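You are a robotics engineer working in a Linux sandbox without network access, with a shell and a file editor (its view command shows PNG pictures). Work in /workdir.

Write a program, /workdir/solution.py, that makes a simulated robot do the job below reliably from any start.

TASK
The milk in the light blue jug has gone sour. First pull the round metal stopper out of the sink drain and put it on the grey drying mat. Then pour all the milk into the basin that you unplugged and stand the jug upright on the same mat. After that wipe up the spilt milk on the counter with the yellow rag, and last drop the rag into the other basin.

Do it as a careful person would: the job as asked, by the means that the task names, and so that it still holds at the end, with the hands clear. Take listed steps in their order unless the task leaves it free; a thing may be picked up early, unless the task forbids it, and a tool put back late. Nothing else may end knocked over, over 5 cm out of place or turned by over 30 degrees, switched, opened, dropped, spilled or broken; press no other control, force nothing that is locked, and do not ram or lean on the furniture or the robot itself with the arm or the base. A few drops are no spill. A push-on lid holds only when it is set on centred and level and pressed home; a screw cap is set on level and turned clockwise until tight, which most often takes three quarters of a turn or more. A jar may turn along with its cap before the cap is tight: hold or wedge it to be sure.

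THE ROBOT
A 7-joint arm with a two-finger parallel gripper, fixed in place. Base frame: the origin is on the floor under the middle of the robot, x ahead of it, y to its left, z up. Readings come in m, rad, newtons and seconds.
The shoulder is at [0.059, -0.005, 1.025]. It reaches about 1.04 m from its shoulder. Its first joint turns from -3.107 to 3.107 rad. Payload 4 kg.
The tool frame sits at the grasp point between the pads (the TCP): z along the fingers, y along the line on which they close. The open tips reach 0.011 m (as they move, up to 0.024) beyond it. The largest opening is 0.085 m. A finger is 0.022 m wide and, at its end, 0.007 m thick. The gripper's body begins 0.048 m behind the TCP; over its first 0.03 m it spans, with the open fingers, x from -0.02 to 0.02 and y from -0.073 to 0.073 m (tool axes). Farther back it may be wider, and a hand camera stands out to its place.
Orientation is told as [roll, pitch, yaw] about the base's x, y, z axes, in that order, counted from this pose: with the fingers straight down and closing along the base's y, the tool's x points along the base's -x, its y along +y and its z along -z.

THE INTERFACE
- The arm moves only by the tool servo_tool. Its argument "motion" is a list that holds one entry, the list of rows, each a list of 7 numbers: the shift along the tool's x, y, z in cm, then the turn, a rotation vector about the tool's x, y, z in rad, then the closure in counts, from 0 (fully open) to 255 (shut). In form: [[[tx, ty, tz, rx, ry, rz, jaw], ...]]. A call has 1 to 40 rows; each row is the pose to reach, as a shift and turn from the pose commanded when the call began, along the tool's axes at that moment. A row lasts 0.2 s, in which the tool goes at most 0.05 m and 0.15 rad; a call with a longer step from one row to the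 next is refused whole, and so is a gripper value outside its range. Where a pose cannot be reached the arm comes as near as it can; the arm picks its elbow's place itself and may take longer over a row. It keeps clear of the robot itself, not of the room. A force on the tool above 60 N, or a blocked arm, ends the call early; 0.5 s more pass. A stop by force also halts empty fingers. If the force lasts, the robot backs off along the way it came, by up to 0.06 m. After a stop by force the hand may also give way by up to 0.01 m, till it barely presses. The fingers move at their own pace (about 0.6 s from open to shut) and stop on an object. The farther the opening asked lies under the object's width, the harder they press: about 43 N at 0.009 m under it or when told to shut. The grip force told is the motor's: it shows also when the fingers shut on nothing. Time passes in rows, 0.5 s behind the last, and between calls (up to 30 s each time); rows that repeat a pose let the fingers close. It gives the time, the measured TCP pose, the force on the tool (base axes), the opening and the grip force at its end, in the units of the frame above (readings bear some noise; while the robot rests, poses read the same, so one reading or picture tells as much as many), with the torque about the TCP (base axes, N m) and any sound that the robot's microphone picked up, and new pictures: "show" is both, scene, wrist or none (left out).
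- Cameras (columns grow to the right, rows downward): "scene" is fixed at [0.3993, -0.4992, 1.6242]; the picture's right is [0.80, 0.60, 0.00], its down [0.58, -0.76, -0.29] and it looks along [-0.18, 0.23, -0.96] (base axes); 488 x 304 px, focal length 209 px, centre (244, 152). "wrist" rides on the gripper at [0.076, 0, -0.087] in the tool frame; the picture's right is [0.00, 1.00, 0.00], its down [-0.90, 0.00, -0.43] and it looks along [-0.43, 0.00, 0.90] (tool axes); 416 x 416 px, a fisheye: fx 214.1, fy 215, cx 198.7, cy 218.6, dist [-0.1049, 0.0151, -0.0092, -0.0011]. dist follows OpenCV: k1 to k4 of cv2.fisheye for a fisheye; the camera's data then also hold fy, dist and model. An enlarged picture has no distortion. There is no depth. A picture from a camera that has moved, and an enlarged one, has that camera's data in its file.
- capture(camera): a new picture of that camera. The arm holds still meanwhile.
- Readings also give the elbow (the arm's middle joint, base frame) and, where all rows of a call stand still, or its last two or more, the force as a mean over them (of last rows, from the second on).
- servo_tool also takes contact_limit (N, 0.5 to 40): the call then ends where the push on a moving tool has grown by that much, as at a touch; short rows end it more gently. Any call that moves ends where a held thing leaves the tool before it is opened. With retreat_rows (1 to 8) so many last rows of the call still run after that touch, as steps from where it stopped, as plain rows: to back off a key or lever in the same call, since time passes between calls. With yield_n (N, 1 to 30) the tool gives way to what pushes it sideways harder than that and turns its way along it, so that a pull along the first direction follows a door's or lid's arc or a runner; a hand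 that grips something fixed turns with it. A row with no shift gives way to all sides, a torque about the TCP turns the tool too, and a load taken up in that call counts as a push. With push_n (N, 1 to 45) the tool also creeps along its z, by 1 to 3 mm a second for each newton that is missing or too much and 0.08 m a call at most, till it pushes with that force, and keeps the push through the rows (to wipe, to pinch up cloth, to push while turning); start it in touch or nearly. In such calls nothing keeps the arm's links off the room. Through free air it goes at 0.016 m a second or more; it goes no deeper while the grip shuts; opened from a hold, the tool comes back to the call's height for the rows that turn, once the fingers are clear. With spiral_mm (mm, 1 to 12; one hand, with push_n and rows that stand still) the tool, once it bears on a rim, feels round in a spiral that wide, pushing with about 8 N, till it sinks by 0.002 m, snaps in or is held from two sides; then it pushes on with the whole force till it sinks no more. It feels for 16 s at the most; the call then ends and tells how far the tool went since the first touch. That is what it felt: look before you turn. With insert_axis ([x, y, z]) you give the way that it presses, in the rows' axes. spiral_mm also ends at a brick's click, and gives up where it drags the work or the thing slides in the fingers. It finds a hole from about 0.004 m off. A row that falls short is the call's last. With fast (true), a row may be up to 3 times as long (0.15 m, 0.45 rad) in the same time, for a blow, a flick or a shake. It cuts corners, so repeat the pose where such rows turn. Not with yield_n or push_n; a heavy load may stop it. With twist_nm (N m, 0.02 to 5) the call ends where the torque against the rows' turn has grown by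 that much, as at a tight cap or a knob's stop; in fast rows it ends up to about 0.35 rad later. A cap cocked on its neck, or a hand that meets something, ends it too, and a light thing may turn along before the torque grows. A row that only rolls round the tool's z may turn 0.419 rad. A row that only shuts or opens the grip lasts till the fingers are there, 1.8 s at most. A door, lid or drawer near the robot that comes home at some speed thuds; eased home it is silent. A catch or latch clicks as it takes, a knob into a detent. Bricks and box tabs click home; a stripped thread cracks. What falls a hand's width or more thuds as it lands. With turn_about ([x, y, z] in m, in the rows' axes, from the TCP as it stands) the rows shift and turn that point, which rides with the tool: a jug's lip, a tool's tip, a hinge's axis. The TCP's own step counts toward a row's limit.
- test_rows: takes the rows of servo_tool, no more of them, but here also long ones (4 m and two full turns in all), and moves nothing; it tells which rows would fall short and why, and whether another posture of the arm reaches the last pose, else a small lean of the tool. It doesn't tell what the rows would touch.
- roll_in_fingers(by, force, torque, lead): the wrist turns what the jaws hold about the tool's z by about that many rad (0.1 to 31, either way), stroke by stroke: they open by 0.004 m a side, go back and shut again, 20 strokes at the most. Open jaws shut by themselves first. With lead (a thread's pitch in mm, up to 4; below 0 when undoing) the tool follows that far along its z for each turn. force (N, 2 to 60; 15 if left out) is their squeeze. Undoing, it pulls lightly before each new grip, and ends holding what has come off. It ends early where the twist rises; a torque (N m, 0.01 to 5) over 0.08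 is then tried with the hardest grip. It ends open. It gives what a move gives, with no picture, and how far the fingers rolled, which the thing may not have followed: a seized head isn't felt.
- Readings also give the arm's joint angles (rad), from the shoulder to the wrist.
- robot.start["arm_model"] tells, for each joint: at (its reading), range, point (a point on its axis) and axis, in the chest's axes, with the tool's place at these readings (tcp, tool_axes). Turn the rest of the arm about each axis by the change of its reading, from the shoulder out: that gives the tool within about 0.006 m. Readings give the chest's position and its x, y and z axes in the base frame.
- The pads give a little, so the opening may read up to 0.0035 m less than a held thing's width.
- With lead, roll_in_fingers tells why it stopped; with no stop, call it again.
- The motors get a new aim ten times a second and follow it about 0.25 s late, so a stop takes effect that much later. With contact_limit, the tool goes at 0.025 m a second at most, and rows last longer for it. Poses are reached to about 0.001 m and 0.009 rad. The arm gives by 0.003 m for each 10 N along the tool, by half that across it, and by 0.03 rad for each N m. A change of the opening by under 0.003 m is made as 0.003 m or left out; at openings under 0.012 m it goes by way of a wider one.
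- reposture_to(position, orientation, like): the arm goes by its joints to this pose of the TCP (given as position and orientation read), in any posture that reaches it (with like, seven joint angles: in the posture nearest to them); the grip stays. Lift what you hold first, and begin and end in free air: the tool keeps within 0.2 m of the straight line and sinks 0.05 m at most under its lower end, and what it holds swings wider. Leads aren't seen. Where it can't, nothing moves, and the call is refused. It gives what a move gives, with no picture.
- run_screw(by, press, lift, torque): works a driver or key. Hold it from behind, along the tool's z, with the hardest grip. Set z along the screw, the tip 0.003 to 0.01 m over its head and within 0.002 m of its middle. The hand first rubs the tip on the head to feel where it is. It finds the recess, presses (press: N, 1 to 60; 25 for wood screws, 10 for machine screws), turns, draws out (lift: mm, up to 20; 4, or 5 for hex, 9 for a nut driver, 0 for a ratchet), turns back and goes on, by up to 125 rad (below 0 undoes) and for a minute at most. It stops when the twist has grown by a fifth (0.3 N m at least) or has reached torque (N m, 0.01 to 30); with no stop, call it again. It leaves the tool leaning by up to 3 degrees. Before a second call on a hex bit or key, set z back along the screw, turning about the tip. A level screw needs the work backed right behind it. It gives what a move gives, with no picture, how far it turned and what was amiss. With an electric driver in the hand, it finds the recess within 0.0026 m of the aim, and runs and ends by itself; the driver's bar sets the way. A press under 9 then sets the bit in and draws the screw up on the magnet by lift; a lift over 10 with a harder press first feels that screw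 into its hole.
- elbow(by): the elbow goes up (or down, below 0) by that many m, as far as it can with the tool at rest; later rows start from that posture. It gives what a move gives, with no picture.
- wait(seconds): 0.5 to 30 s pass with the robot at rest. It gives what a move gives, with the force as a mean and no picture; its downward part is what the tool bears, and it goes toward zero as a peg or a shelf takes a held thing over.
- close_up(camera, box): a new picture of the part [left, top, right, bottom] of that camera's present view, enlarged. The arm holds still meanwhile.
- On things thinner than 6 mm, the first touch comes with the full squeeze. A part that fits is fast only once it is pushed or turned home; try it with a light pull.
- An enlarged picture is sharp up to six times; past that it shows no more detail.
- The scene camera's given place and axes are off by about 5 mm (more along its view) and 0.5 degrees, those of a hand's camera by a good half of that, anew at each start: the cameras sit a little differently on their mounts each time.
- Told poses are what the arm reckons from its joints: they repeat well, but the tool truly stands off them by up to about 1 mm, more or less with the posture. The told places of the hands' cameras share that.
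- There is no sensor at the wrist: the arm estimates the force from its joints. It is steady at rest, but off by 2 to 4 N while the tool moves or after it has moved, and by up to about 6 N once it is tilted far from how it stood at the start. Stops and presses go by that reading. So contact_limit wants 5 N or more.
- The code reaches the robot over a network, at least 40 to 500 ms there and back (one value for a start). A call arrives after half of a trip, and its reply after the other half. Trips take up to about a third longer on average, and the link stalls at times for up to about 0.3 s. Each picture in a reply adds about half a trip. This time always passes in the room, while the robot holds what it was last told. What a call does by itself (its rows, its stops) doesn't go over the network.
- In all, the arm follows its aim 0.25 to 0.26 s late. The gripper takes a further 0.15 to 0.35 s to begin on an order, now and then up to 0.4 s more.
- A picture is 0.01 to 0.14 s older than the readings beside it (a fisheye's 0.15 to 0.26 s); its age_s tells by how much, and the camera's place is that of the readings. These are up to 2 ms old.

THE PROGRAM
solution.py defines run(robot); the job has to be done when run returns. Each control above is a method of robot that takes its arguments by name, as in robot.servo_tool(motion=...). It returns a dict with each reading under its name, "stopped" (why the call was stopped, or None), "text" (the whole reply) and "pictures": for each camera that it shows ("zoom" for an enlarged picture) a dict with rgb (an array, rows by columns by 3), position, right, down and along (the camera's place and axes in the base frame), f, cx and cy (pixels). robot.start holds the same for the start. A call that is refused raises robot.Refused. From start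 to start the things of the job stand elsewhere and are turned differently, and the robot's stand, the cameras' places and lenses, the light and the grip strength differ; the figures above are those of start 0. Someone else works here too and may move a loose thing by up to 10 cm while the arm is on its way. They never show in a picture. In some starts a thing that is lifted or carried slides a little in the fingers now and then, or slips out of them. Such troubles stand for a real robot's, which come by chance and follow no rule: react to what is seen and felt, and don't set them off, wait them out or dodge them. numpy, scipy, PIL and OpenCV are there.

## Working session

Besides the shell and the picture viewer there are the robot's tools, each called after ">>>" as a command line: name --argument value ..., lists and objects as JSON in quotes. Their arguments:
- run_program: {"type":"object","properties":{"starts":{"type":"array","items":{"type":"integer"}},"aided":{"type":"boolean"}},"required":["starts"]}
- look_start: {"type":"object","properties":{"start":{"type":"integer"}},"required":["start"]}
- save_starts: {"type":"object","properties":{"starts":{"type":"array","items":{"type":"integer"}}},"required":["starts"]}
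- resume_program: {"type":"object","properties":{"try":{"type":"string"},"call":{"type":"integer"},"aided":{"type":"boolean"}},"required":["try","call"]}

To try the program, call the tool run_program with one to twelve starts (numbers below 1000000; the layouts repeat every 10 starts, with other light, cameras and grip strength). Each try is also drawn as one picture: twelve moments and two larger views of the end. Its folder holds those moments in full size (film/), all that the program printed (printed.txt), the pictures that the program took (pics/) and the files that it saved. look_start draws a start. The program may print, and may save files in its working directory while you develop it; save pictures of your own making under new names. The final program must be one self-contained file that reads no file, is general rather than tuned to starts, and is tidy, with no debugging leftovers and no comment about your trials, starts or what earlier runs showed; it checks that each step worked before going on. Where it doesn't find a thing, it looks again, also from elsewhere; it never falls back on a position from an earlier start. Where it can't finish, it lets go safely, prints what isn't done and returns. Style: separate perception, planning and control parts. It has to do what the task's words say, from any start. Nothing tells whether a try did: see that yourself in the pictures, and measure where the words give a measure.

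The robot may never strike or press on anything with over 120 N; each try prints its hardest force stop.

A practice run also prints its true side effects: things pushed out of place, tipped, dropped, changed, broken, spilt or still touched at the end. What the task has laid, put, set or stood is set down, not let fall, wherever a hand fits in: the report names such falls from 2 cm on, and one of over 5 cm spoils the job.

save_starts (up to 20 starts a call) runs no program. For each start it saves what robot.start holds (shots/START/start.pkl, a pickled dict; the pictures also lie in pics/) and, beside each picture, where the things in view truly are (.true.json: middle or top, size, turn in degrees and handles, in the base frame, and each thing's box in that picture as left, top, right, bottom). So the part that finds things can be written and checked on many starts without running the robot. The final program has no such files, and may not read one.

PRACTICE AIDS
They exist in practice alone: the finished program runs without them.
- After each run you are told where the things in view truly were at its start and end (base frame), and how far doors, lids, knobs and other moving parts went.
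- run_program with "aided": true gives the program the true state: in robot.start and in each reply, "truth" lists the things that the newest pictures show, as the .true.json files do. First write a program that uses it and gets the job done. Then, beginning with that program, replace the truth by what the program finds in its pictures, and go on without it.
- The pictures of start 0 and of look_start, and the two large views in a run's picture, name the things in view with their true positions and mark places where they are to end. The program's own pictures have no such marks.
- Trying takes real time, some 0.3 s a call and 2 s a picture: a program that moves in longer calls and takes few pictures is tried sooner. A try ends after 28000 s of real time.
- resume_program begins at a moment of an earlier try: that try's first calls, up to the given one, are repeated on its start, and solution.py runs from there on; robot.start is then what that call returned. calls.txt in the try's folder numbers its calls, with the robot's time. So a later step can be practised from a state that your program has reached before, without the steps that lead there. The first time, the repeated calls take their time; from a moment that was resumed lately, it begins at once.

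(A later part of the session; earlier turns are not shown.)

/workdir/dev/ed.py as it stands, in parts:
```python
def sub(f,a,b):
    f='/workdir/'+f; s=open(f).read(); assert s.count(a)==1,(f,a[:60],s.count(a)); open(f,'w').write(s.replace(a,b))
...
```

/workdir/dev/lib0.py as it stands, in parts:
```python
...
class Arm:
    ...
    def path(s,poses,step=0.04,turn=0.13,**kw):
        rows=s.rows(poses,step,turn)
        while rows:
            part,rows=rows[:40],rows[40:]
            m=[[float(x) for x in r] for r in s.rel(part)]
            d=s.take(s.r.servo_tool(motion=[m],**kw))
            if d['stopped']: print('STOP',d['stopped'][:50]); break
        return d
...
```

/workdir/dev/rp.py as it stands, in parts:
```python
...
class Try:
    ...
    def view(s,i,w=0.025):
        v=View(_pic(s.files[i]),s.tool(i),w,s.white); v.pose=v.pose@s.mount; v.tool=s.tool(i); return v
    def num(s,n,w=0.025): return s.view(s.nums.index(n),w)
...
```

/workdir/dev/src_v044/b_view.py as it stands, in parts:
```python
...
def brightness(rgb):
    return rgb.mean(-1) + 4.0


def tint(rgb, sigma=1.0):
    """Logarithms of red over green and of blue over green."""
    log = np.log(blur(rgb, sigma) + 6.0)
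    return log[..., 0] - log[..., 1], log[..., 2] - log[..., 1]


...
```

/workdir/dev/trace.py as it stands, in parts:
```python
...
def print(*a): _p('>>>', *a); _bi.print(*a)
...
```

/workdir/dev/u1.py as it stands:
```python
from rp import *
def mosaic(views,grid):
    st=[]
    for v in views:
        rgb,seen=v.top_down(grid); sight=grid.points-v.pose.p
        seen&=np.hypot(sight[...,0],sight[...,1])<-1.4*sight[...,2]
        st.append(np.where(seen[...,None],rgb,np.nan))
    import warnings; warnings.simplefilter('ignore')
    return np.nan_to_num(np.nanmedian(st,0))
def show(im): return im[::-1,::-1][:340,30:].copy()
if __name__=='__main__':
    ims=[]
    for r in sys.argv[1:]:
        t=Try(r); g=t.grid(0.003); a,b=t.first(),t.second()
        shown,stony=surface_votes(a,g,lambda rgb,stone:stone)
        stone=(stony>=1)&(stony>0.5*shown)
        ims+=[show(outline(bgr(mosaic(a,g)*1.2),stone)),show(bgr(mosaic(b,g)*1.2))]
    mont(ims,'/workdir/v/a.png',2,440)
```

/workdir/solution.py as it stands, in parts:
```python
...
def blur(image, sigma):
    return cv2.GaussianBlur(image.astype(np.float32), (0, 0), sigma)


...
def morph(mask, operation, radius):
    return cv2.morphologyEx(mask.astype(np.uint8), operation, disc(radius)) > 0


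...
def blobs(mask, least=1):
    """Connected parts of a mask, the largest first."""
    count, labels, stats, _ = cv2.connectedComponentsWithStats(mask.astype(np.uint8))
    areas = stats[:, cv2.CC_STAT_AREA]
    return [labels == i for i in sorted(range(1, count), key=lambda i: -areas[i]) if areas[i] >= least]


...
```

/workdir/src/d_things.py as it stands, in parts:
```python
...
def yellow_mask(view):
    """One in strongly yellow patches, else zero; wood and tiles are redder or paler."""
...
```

View /workdir/v/c0.png

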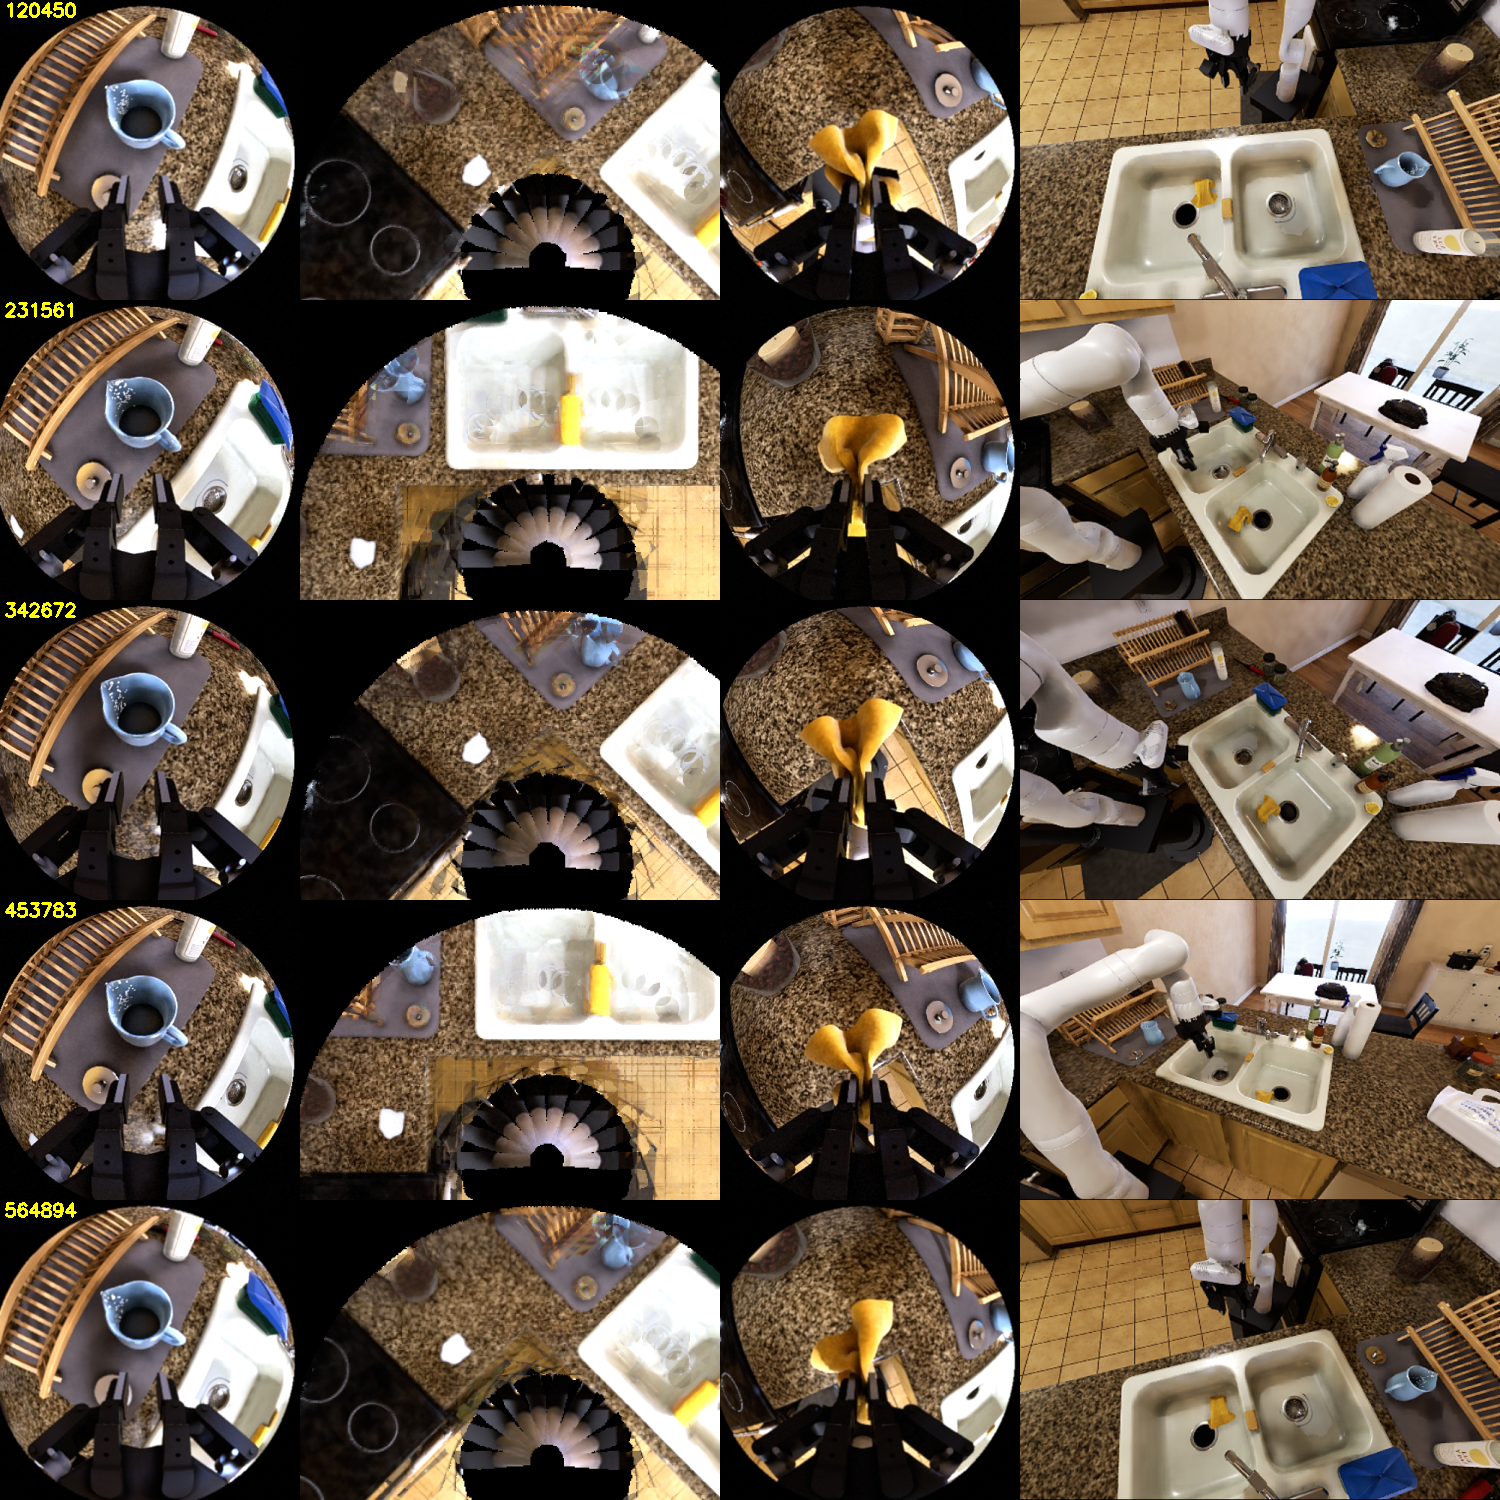

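View /workdir/v/c1.png

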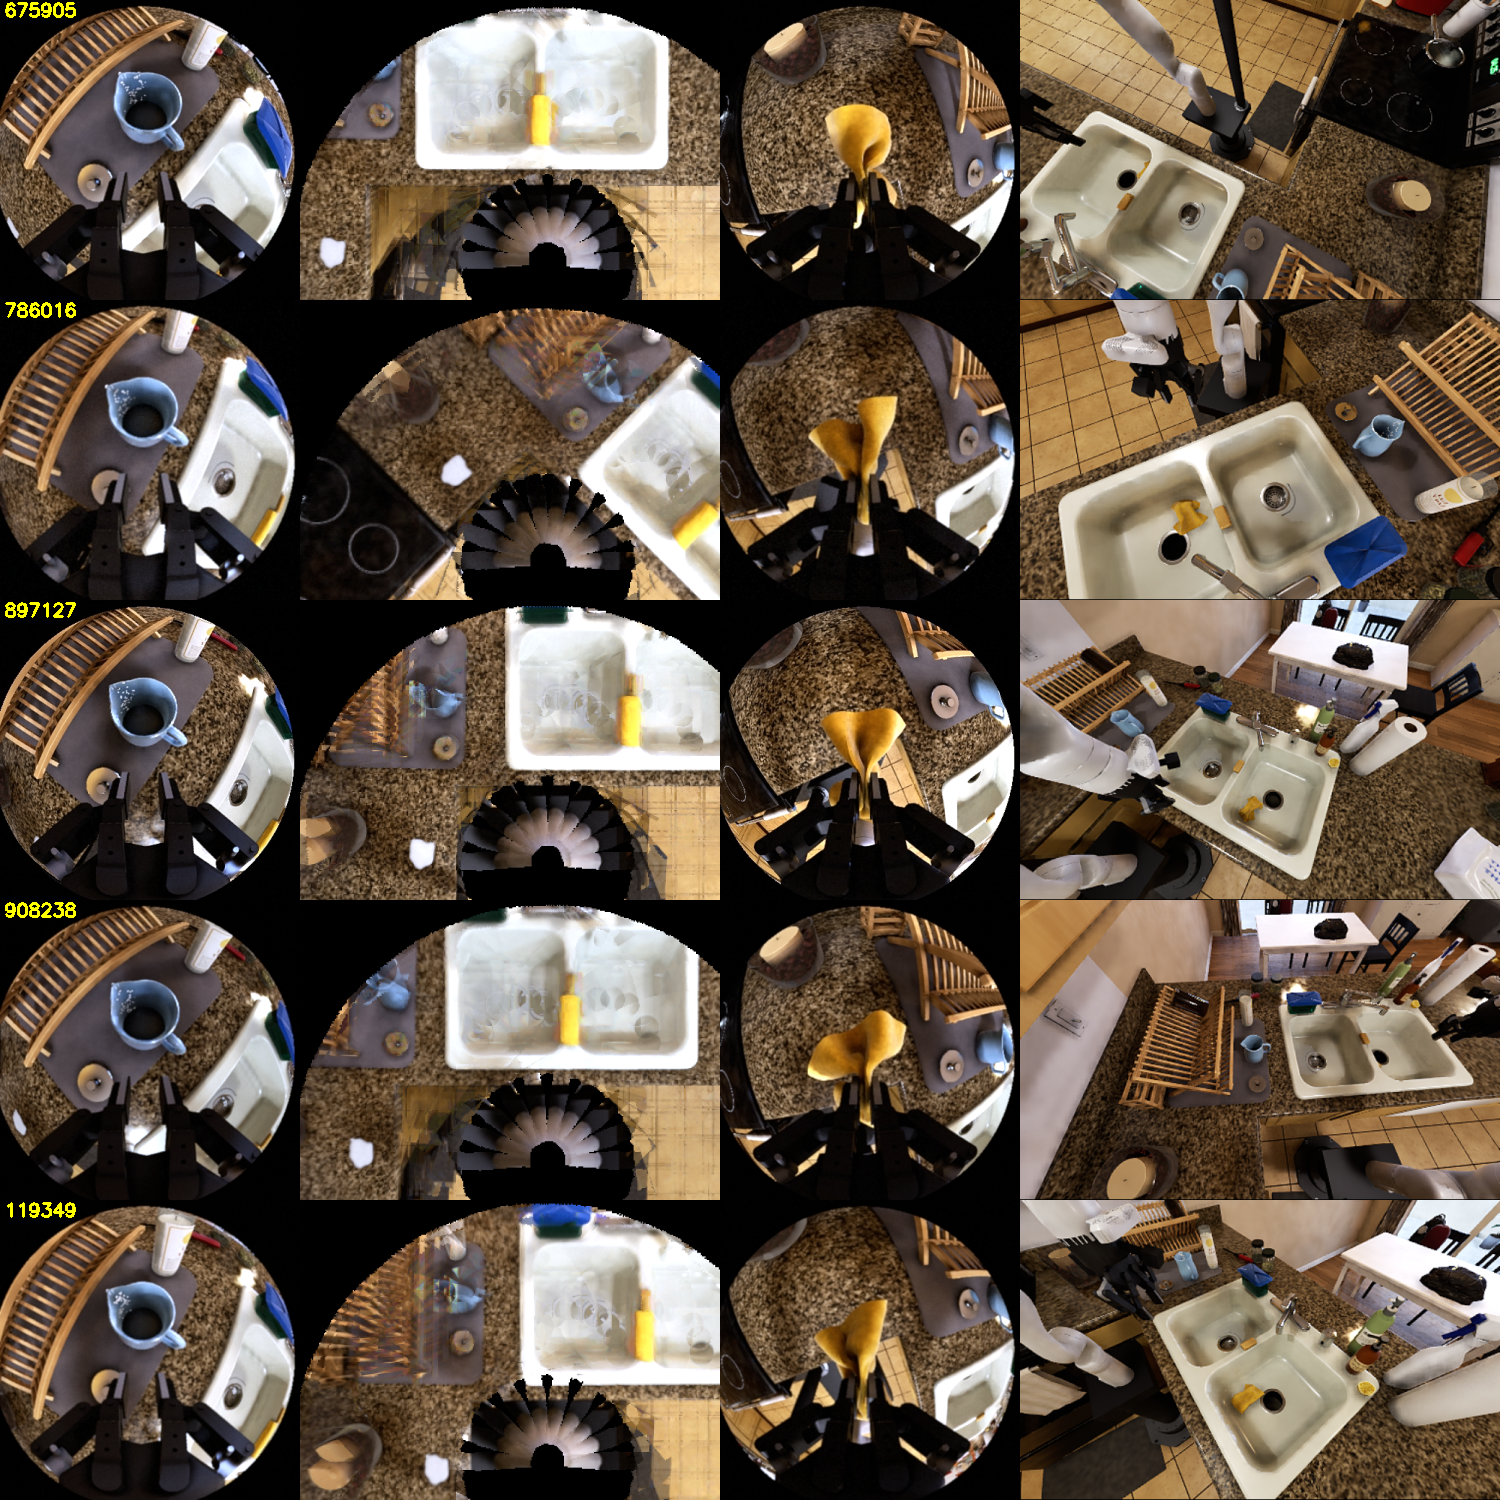

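View /workdir/v/a.png

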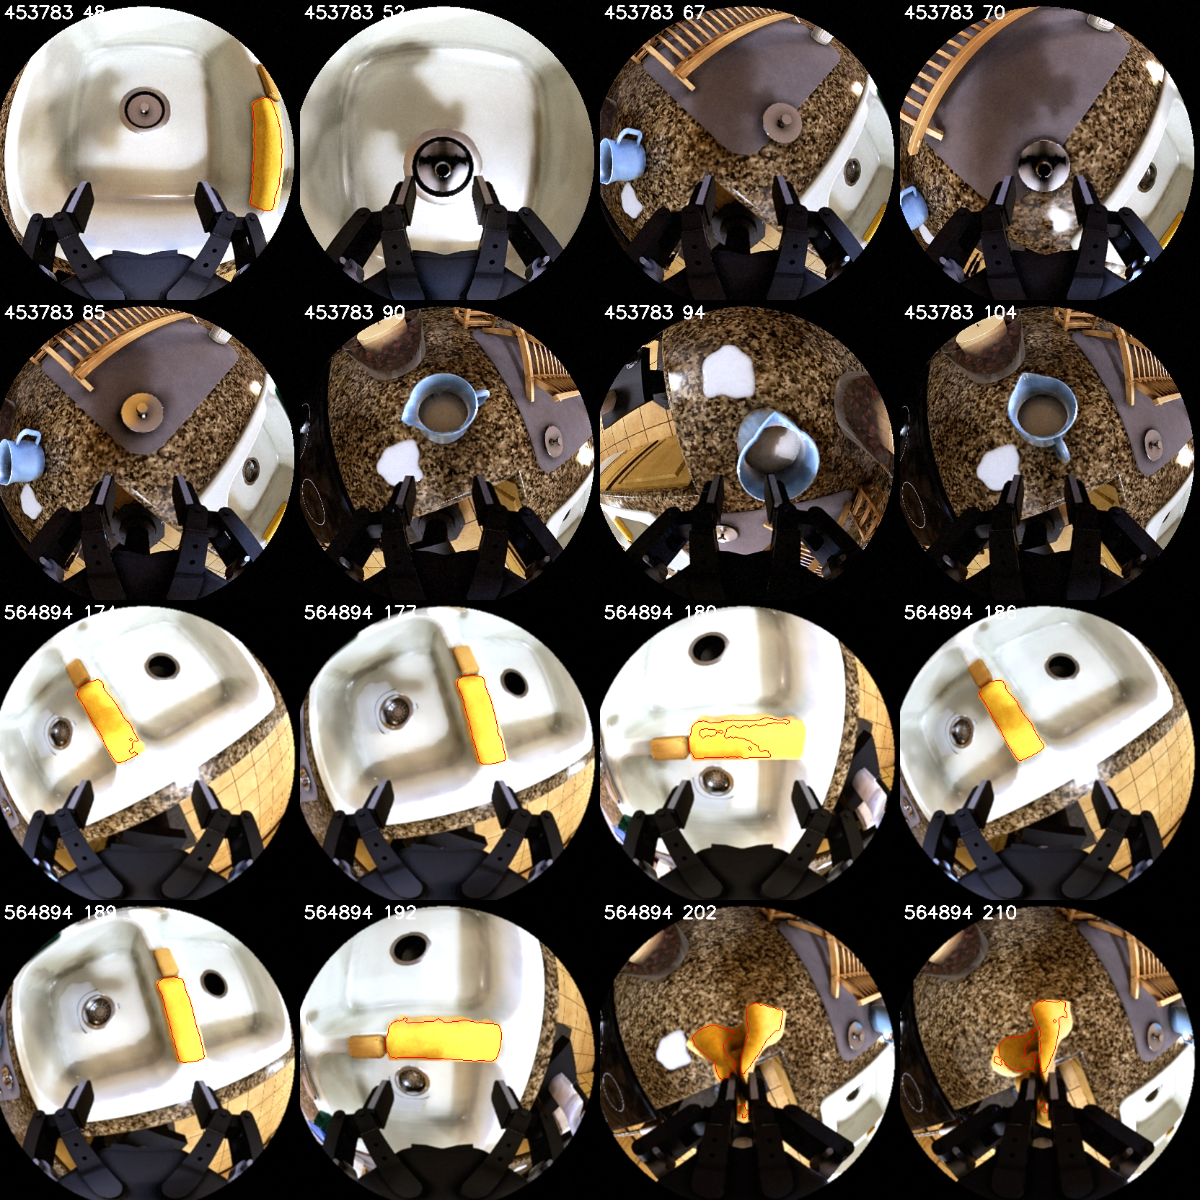

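```bash
cd /workdir; ls; wc -l solution.py; ls runs | tail -15; diff solution.py runs/050_start120450/solution.py && echo same; python dev/lint.py; cat dev/build.sh; grep -n "def yellow_mask" -A25 src/d_things.py
```

```text
dev
log.txt
pics
runs
shots
solution.py
src
start0
v
1596 solution.py
047_start802269
048_start480047
048_start613370
048_start802269
049_start802269
050_start119349
050_start120450
050_start231561
050_start342672
050_start453783
050_start564894
050_start675905
050_start786016
050_start897127
050_start908238
same
long [] trailing []
once ['run']
undefined set()
files []
#!/bin/bash
cd /workdir; cat src/[a-z]_*.py > solution.py
for f in "$@"; do cat dev/$f.py >> solution.py; done
python -c "import ast,sys; ast.parse(open('/workdir/solution.py').read())" && wc -l solution.py
85:def yellow_mask(view):
86-    """One in strongly yellow patches, else zero; wood and tiles are redder or paler."""
87-    red, blue = tint(view.rgb)
88-    reddest = -blue * np.interp(blue, [-1.05, -0.85], [0.37, 0.3])  # shaded folds are deeper and redder
89-    yellow = (blue < -0.55) & (red < reddest) & (red > -0.05) & (brightness(view.rgb) > 45) & (view.usable > 0)
90-    patches = blobs(morph(morph(yellow, cv2.MORPH_CLOSE, 1), cv2.MORPH_OPEN, 2), 120)
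91-    return sum((patch for patch in patches if np.median(blue[patch]) < -0.68), np.zeros(view.shape, np.float32))
92-
93-
94-def darkening(before, after, spill):
95-    """How much more the place of a spill darkened than the stone round it, between two views from one place."""
96-    grid = Grid(spill.mean(0), 0.16, 0.002)
97-    distance, clear, logs = grid.distances_to(spill), True, []
98-    for view in (before, after):
99-        rgb, seen = view.top_down(grid)
100-        rag = view.sample(yellow_mask(view), grid.points) > 0
101-        clear = clear & seen & ~morph(rag, cv2.MORPH_DILATE, 0.015 / grid.cell)
102-        logs.append(np.log(blur(rgb[..., 2], 1.0) + 6.0))
103-    change = blur((logs[0] - logs[1]) * clear, 3.0) / np.maximum(blur(clear, 3.0), 0.1)
104-    inside, around = change[clear & (distance < 0.01)], change[clear & (abs(distance - 0.05) < 0.02)]
105-    return np.percentile(inside, 80) - np.percentile(around, 70) if inside.size and around.size else 0.0
106-
107-
108-def find_rag(views, counter):
109-    """Points on top of the rag, from yellow patches that agree between views on a level near the counter."""
110-    masks = [yellow_mask(view) for view in views]
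```

```bash
cd /workdir; cat dev/rp.py; cat dev/w8.py; cat dev/chk.py; cat dev/ed.py; wc -l src/*
```

```text
from pv import *
import json,os
from PIL import Image
def _pic(f):
    d=json.load(open(f[:-4]+'.json')); d['rgb']=np.array(Image.open(f).convert('RGB')); return d
_c=Camera(_pic('/workdir/start0/pics/000_wrist.png'))
CAM=Pose(np.array([0.3183,-0.2004,1.2086]),FINGERS_DOWN).inverse()@_c.pose
class Try:
    def __init__(s,run):
        s.run=run; s.files=sorted(glob.glob('/workdir/runs/%s/pics/*_wrist.png'%run))[1:]
        s.nums=[int(os.path.basename(f)[:3]) for f in s.files]
        s.mount=upright(np.zeros(3)); s.white=np.ones(3)
        s.start=pickle.load(open(sorted(glob.glob('/workdir/shots/*/start.pkl'))[0],'rb'))
        c='/workdir/v/cal_%s.pkl'%run
        if not os.path.exists(c):
            vs=[s.view(i,0.085) for i in range(9)]
            m,z=calibrate(vs,rough_counter_height(vs[:7]))
            for v in vs: v.pose=v.pose@m
            dr=sorted(find_drains(vs[:7],z),key=lambda d:-d.shine)
            pickle.dump((tuple(m),z,dr[0].white,dr[0].point,dr[1].point),open(c,'wb'))
        m,s.counter,s.white,s.drain,s.other=pickle.load(open(c,'rb')); s.mount=Pose(*m)
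        s.shoulder=np.array([0.059,-0.005,1.025])
    def tool(s,i): return Camera(_pic(s.files[i])).pose@CAM.inverse()
    def view(s,i,w=0.025):
        v=View(_pic(s.files[i]),s.tool(i),w,s.white); v.pose=v.pose@s.mount; v.tool=s.tool(i); return v
    def num(s,n,w=0.025): return s.view(s.nums.index(n),w)
    def grid(s,cell): return Grid(at_height(s.shoulder,s.counter),0.95,cell)
    def first(s): return [s.view(i,0.085) for i in range(7)]
    def surveys(s):
        t=[s.tool(i) for i in range(len(s.files))]
        ok=[abs(p.p[2]-1.22)<0.012 and 0.42<apart(p.p,s.shoulder)<0.47 for p in t]
        out=[];cur=[]
        for i in range(9,len(t)):
            if ok[i]: cur.append(i)
            else:
                if len(cur)>=7: out.append(cur)
                cur=[]
        return out
    def second(s): return [s.view(i) for i in s.surveys()[-1]]
RUNS=[os.path.basename(r) for r in sorted(glob.glob('/workdir/runs/02[345]_*'))]
if __name__=='__main__':
    for r in RUNS[int(sys.argv[1])::2]:
        t=Try(r); print(r,round(t.counter,4),t.drain,[len(x) for x in t.surveys()],flush=True)
from rp import *
import pv
from multiprocessing import Pool
new=pv.yellow_mask
def old(view):
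    red, blue = tint(view.rgb)
    yellow = (blue < -0.55) & (red < -0.3 * blue) & (red > -0.05) & (brightness(view.rgb) > 45) & (view.usable > 0)
    patches = blobs(morph(morph(yellow, cv2.MORPH_CLOSE, 1), cv2.MORPH_OPEN, 2), 120)
    return sum((patch for patch in patches if np.median(blue[patch]) < -0.68), np.zeros(view.shape, np.float32))
def f(r):
    t=Try(r); n=len(t.files); out=''
    first=t.first(); end=[t.view(i,0.05) for i in (n-2,n-1)]
    s=t.surveys()[0] if r!='045_start724481' else t.surveys()[0]
    close=[t.view(i,0.085) for i in (s[-1]+3,s[-1]+4)]
    if r=='045_start724481': end=[t.num(237,0.085),t.num(241,0.085)]
    for name,vs in (('survey',first),('close',close),('end',end)):
        res=[]
        for m in (old,new):
            pv.yellow_mask=m; res.append(find_rag(vs,t.counter))
        a,b=res
        out+=' | %s %s->%s'%(name,*[None if x is None else round(len(x)*0.64) for x in res])
        if a is not None and b is not None: out+=' d %s'%((b.mean(0)-a.mean(0))*1000).round(0)
    extra=[]
    for v in first:
        m=new(v)>0; o=morph(old(v)>0,cv2.MORPH_DILATE,8)
        extra.append(int((m&~o).sum()))
    return r,out+' | extra px %d'%sum(extra)
R=[os.path.basename(r) for p in ('024','025','044','045') for r in sorted(glob.glob('/workdir/runs/%s_*'%p))]
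R=[r for r in R if 'All steps' in open('/workdir/runs/%s/printed.txt'%r).read()]
with Pool(2) as p:
    for r,o in p.imap(f,R): print('%-16s'%r,o,flush=True)
from rp import *
from u1 import mosaic,show
def row(r):
    t=Try(r); sv=t.surveys()[-1]; H=300
    ims=[bgr(t.view(sv[0]-1).rgb*1.2),bgr(mosaic(t.second(),t.grid(0.004))*1.3)[::-1,::-1][20:270,30:380],bgr(t.view(len(t.files)-4).rgb*1.3)]
    ims.append(cv2.imread(sorted(glob.glob('/workdir/runs/%s/film/*.png'%r))[-1]))
    ims=[cv2.resize(np.ascontiguousarray(i),None,fx=H/i.shape[0],fy=H/i.shape[0],interpolation=cv2.INTER_AREA)[:H] for i in ims]
    im=np.hstack(ims); cv2.putText(im,r[9:],(4,16),0,0.6,(0,255,255),2); return im
if __name__=='__main__':
    runs=[os.path.basename(r) for r in sorted(glob.glob('/workdir/runs/%s_*'%sys.argv[1]),key=lambda r:r[-1])]
    h=int(sys.argv[2]); runs=runs[5*h:5*h+5]
    cv2.imwrite('/workdir/v/c%d.png'%h,np.vstack([row(r) for r in runs]))
def sub(f,a,b):
    f='/workdir/'+f; s=open(f).read(); assert s.count(a)==1,(f,a[:60],s.count(a)); open(f,'w').write(s.replace(a,b))
def between(f,a,b,new):
    f='/workdir/'+f; s=open(f).read(); i=s.index(a); j=s.index(b,i) if b else len(s); open(f,'w').write(s[:i]+new+s[j:])
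  103 src/a_head.py
  161 src/b_view.py
  174 src/c_room.py
  132 src/d_things.py
  179 src/e_jug.py
  327 src/f_plan.py
   74 src/g_arm.py
  446 src/h_job.py
 1596 total
```

```bash
cd /workdir/dev; grep -n "def tint" -A12 ../src/*.py; grep -n "def brightness" -A5 ../src/*.py; grep -n "class View" -A45 ../src/b_view.py; sed -n 106,132p ../src/d_things.py; cat > w9.py <<'E'
from rp import *
from u1 import show
t=Try('050_start564894')
print(t.white)
v=t.num(180,0.085)
raw=np.array(Image.open([f for f in t.files if os.path.basename(f).startswith('180')][0]).convert('RGB'))
red,blue=tint(v.rgb)
m=yellow_mask(v)>0
def g(x,a,b): return cv2.applyColorMap(np.clip((x-a)/(b-a)*255,0,255).astype(np.uint8),cv2.COLORMAP_JET)
o=raw[...,::-1].copy(); o2=o.copy(); o2[m]=(255,0,255)
cv2.imwrite('/workdir/v/a.png',np.vstack([np.hstack([o,o2]),np.hstack([g(red,-0.2,0.2),g(blue,-1.2,0)])]))
miss=(blue<-0.4)&~m&(brightness(v.rgb)>120)&(v.usable>0)
print(miss.sum(),np.percentile(red[miss],[5,50,95]),np.percentile(blue[miss],[5,50,95]),np.percentile(raw[miss],[5,50,95],axis=0))
print(m.sum(),np.percentile(red[m],[5,50,95]),np.percentile(blue[m],[5,50,95]),np.percentile(raw[m],[5,50,95],axis=0))
E
python w9.py
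```

```text
../src/b_view.py:144:def tint(rgb, sigma=1.0):
../src/b_view.py-145-    """Logarithms of red over green and of blue over green."""
../src/b_view.py-146-    log = np.log(blur(rgb, sigma) + 6.0)
../src/b_view.py-147-    return log[..., 0] - log[..., 1], log[..., 2] - log[..., 1]
../src/b_view.py-148-
../src/b_view.py-149-
../src/b_view.py-150-def grain(rgb, sigma):
../src/b_view.py-151-    """Local strength of fine texture."""
../src/b_view.py-152-    log = np.log(brightness(rgb) + 6.0)
../src/b_view.py-153-    return blur(np.abs(blur(log, 0.35 * sigma) - blur(log, sigma)), sigma)
../src/b_view.py-154-
../src/b_view.py-155-
../src/b_view.py-156-def meeting_point(origins, directions):
../src/b_view.py:140:def brightness(rgb):
../src/b_view.py-141-    return rgb.mean(-1) + 4.0
../src/b_view.py-142-
../src/b_view.py-143-
../src/b_view.py-144-def tint(rgb, sigma=1.0):
../src/b_view.py-145-    """Logarithms of red over green and of blue over green."""
58:class View(Camera):
59-    """A wrist picture, with the pixels that show the room rather than the hand or the lens rim."""
60-
61-    def __init__(self, picture, tool, opening, white=(1.0, 1.0, 1.0)):
62-        super().__init__(picture)
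63-        self.raw = picture['rgb'].astype(np.float32)
64-        rows, columns = np.indices(self.shape)
65-        off_axis = self.rays(np.dstack([columns, rows])) @ self.pose.R[:, 2]
66-        usable = (off_axis > math.cos(radians(58))).astype(np.uint8)
67-        for part in hand_parts(opening):
68-            hull = cv2.convexHull(self.project(tool.apply(part)).astype(np.int32))
69-            cv2.fillConvexPoly(usable, hull, 0)
70-        self.usable = usable.astype(np.float32)
71-        self.balance(white)
72-
73-    def balance(self, white):
74-        self.rgb = self.raw / np.float32(white)
75-
76-    def sample(self, image, points):
77-        """Values of an image of this view at a two-dimensional array of room points."""
78-        pixels = self.project(points).astype(np.float32)
79-        return cv2.remap(image, pixels[..., 0], pixels[..., 1], cv2.INTER_LINEAR)
80-
81-    def top_down(self, grid):
82-        """The picture as it lies on a grid, and the cells that it shows."""
83-        both = self.sample(np.dstack([self.rgb, self.usable]), grid.points)
84-        return both[..., :3], both[..., 3] > 0.99
85-
86-
87-class Grid:
88-    """Square cells on a level plane."""
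89-
90-    def __init__(self, centre, half, cell, yaw=0.0):
91-        self.cell = cell
92-        steps = np.arange(-round(half / cell), round(half / cell) + 1) * cell
93-        x, y = np.meshgrid(steps, steps, indexing='ij')
94-        self.points = upright(centre, yaw).apply(np.dstack([x, y, 0 * x]))
95-
96-    def best(self, scores):
97-        return self.points[np.unravel_index(np.argmax(scores), scores.shape)]
98-
99-    def distances(self, point):
100-        return np.linalg.norm((self.points - point)[..., :2], axis=-1)
101-
102-    def distances_to(self, points):
103-        return spatial.cKDTree(points).query(self.points)[0]


def find_rag(views, counter):
    """Points on top of the rag, from yellow patches that agree between views on a level near the counter."""
    masks = [yellow_mask(view) for view in views]
    best, best_score = None, 0
    middle = np.mean([view.pose.p for view in views], 0)
    for z in counter + np.arange(-0.19, 0.05, 0.01):
        grid = Grid(at_height(middle, z), 0.9, 0.008)
        shown = yellow = 0
        for view, mask in zip(views, masks):
            steep = grid.distances(view.pose.p) * (counter - z) < 0.11 * (view.pose.p[2] - z)  # sees into a basin
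            shown = shown + steep * view.sample(view.usable, grid.points)
            yellow = yellow + steep * view.sample(mask, grid.points)
        for blob in blobs((yellow > 1.5) & (yellow > 0.55 * shown), 0.002 / grid.cell ** 2)[:1]:
            halo = morph(blob, cv2.MORPH_DILATE, 6)
            score = np.sum(yellow[blob] ** 2) / np.sum((yellow * shown)[halo])
            if score > best_score:
                best, best_score = grid.points[blob], score
    return best


def shows_rag(view, point):
    """Whether a view shows the rag at a point."""
    return view.sample(yellow_mask(view), Grid(point, 0.012, 0.003).points).mean() > 0.7


[1.082 1.    0.831]
7205 [-0.078 -0.051  0.301] [-0.941 -0.806 -0.425] [[196. 134.  54.]
 [254. 247.  84.]
 [255. 255. 101.]]
4325 [-0.043  0.031  0.301] [-1.139 -0.973 -0.632] [[238. 161.  40.]
 [255. 228.  71.]
 [255. 246.  94.]]
```

View /workdir/v/a.png

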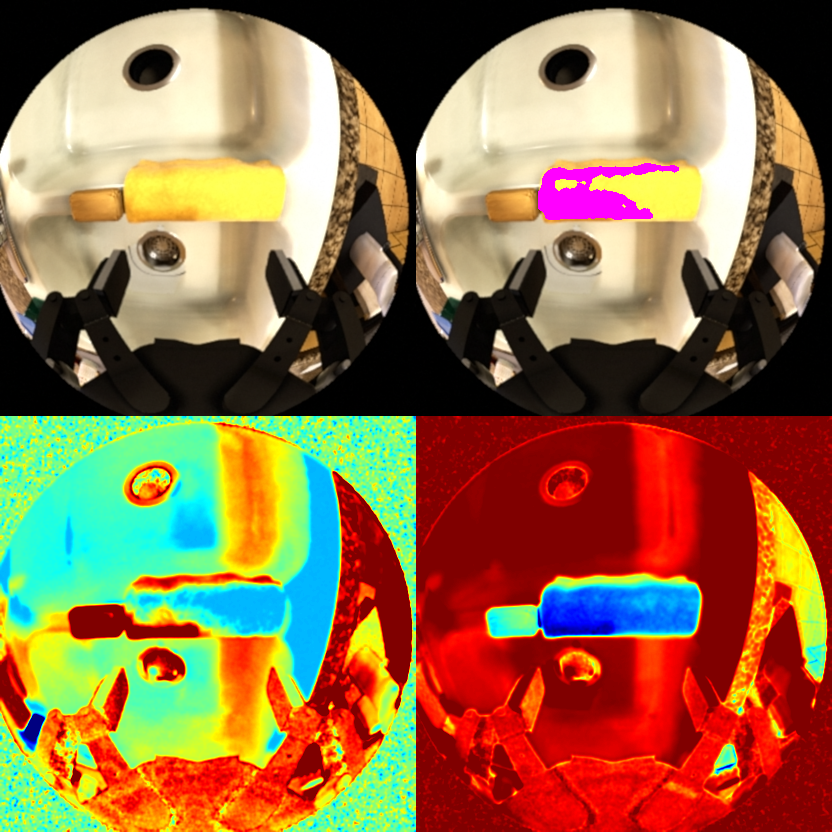

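```bash
cd /workdir/dev; cp ../solution.py solution_v050.py; python - <<'E'
from ed import *
sub('src/d_things.py',"""    yellow = (blue < -0.55) & (red < reddest) & (red > -0.05) & (brightness(view.rgb) > 45) & (view.usable > 0)
""","""    greenish = (red < -0.05) & (blur(view.raw[..., 0], 1.0) < 240)  # overexposed red reads too low
    yellow = (blue < -0.55) & (red < reddest) & ~greenish & (brightness(view.rgb) > 45) & (view.usable > 0)
""")
E
./build.sh; cat pv.py | head -20; python w9.py
cat > w10.py <<'E'
from rp import *
import pv
from multiprocessing import Pool
new=pv.yellow_mask
def old(view):
    red, blue = tint(view.rgb)
    reddest = -blue * np.interp(blue, [-1.05, -0.85], [0.37, 0.3])
    yellow = (blue < -0.55) & (red < reddest) & (red > -0.05) & (brightness(view.rgb) > 45) & (view.usable > 0)
    patches = blobs(morph(morph(yellow, cv2.MORPH_CLOSE, 1), cv2.MORPH_OPEN, 2), 120)
    return sum((patch for patch in patches if np.median(blue[patch]) < -0.68), np.zeros(view.shape, np.float32))
def f(r):
    t=Try(r); n=len(t.files); out=[]
    for i in range(n):
        raw=np.array(Image.open(t.files[i]).convert('RGB'))
        if ((raw[...,0]>235)&(raw[...,2]<160)&(raw[...,1]>190)).sum()<30: continue
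        v=t.view(i,0.085)
        a=old(v)>0; b=new(v)>0
        d=int((b&~a).sum())
        if d>60:
            out.append((t.nums[i],int(a.sum()),d))
            o=raw[...,::-1].copy(); o[b&~a]=(255,0,255); cv2.putText(o,'%s %d'%(r[9:],t.nums[i]),(4,16),0,0.6,(0,255,255),2)
            cv2.imwrite('/workdir/v/ym_%s_%d.png'%(r,t.nums[i]),o)
    return r,out
R=[os.path.basename(r) for p in ('025','044','045','050') for r in sorted(glob.glob('/workdir/runs/%s_*'%p))]
with Pool(2) as p:
    for r,o in p.imap(f,R): print('%-16s'%r,o,flush=True)
E
time python w10.py
```

```text
1597 solution.py
import sys,importlib,types,glob,time,pickle
sys.path.insert(0,'/workdir/dev')
from ds import *
from mont import mont
src=''.join(open(f).read() for f in sorted(glob.glob('/workdir/src/[a-z]_*.py')))
exec(compile(src,'sol','exec'),globals())
np.set_printoptions(precision=3,suppress=True,linewidth=200)
def V(r,n,w=0.085,white=(1,1,1)):
    d=L(r,n); return View(d['pic'],Pose(d['p'],d['R']),w,white)
def SV(r): return [V(r,f'sv{a}') for a in (-60,-20,20,60,90)]
def bgr(x): return np.clip(x,0,255).astype(np.uint8)[:,:,::-1].copy()
def outline(im,mask,c=(0,0,255)):
    cs,_=cv2.findContours(mask.astype(np.uint8),cv2.RETR_LIST,cv2.CHAIN_APPROX_NONE); cv2.drawContours(im,cs,-1,c,1); return im
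def jt(d):
    J=T(d,'milk jug')
    if J is None: return None
    y=radians(J['yaw']); p=np.array(J['centre'])-0.011*heading(y); p[2]=J['foot_top_z'][0]; return upright(p,y)
def white_of(r):
    s=seen(r); st=np.array(s['sink stopper']['centre']); v=V(r,'st0'); a=np.linspace(0,6.28,60)
    c=np.median(v.sample(v.raw,(st+0.08*np.c_[np.cos(a),np.sin(a),0*a])[None])[0],0); return c/c[1]
[1.082 1.    0.831]
3338 [0.096 0.221 0.322] [-0.703 -0.51  -0.414] [[189. 126.  49.]
 [234. 172.  86.]
 [255. 212. 105.]]
8192 [-0.078 -0.038  0.272] [-1.114 -0.916 -0.664] [[248.55 172.    43.  ]
 [255.   245.    80.  ]
 [255.   255.    93.  ]]
025_start155533  []
025_start271834  []
025_start333905  [(134, 440, 101)]
025_start420646  []
025_start48271   []
025_start518977  []
025_start687128  [(118, 4253, 683), (159, 2302, 150)]
025_start7310    []
025_start90212   []
025_start940359  []
044_start104730  [(14, 717, 182)]
044_start215841  []
044_start326952  []
044_start437063  []
044_start548174  []
044_start659285  [(137, 1480, 256)]
044_start760396  []
044_start871407  []
044_start93629   []
044_start982518  []
045_start157714  []
045_start268825  []
045_start379936  []
045_start480047  []
045_start591158  []
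045_start613370  []
045_start724481  []
045_start802269  []
045_start835592  []
045_start946603  []
050_start119349  []
050_start120450  []
050_start231561  []
050_start342672  []
050_start453783  []
050_start564894  [(7, 1678, 188), (10, 1995, 131), (47, 4303, 634), (111, 1981, 331), (131, 1704, 82), (141, 1181, 167), (174, 4698, 232), (180, 4325, 3867)]
050_start675905  []
050_start786016  []
050_start897127  []
050_start908238  []
real	0m35.619s
user	1m2.125s
sys	0m7.294s
```

```bash
cd /workdir/dev; python - <<'E'
import cv2,glob,numpy as np
fs=sorted(glob.glob('/workdir/v/ym_*.png')); ims=[cv2.resize(cv2.imread(f),(320,320),interpolation=cv2.INTER_AREA) for f in fs]
while len(ims)%5: ims.append(np.zeros_like(ims[0]))
cv2.imwrite('/workdir/v/a.png',np.vstack([np.hstack(ims[i:i+5]) for i in range(0,len(ims),5)]))
E
```

```text
(no output)
```

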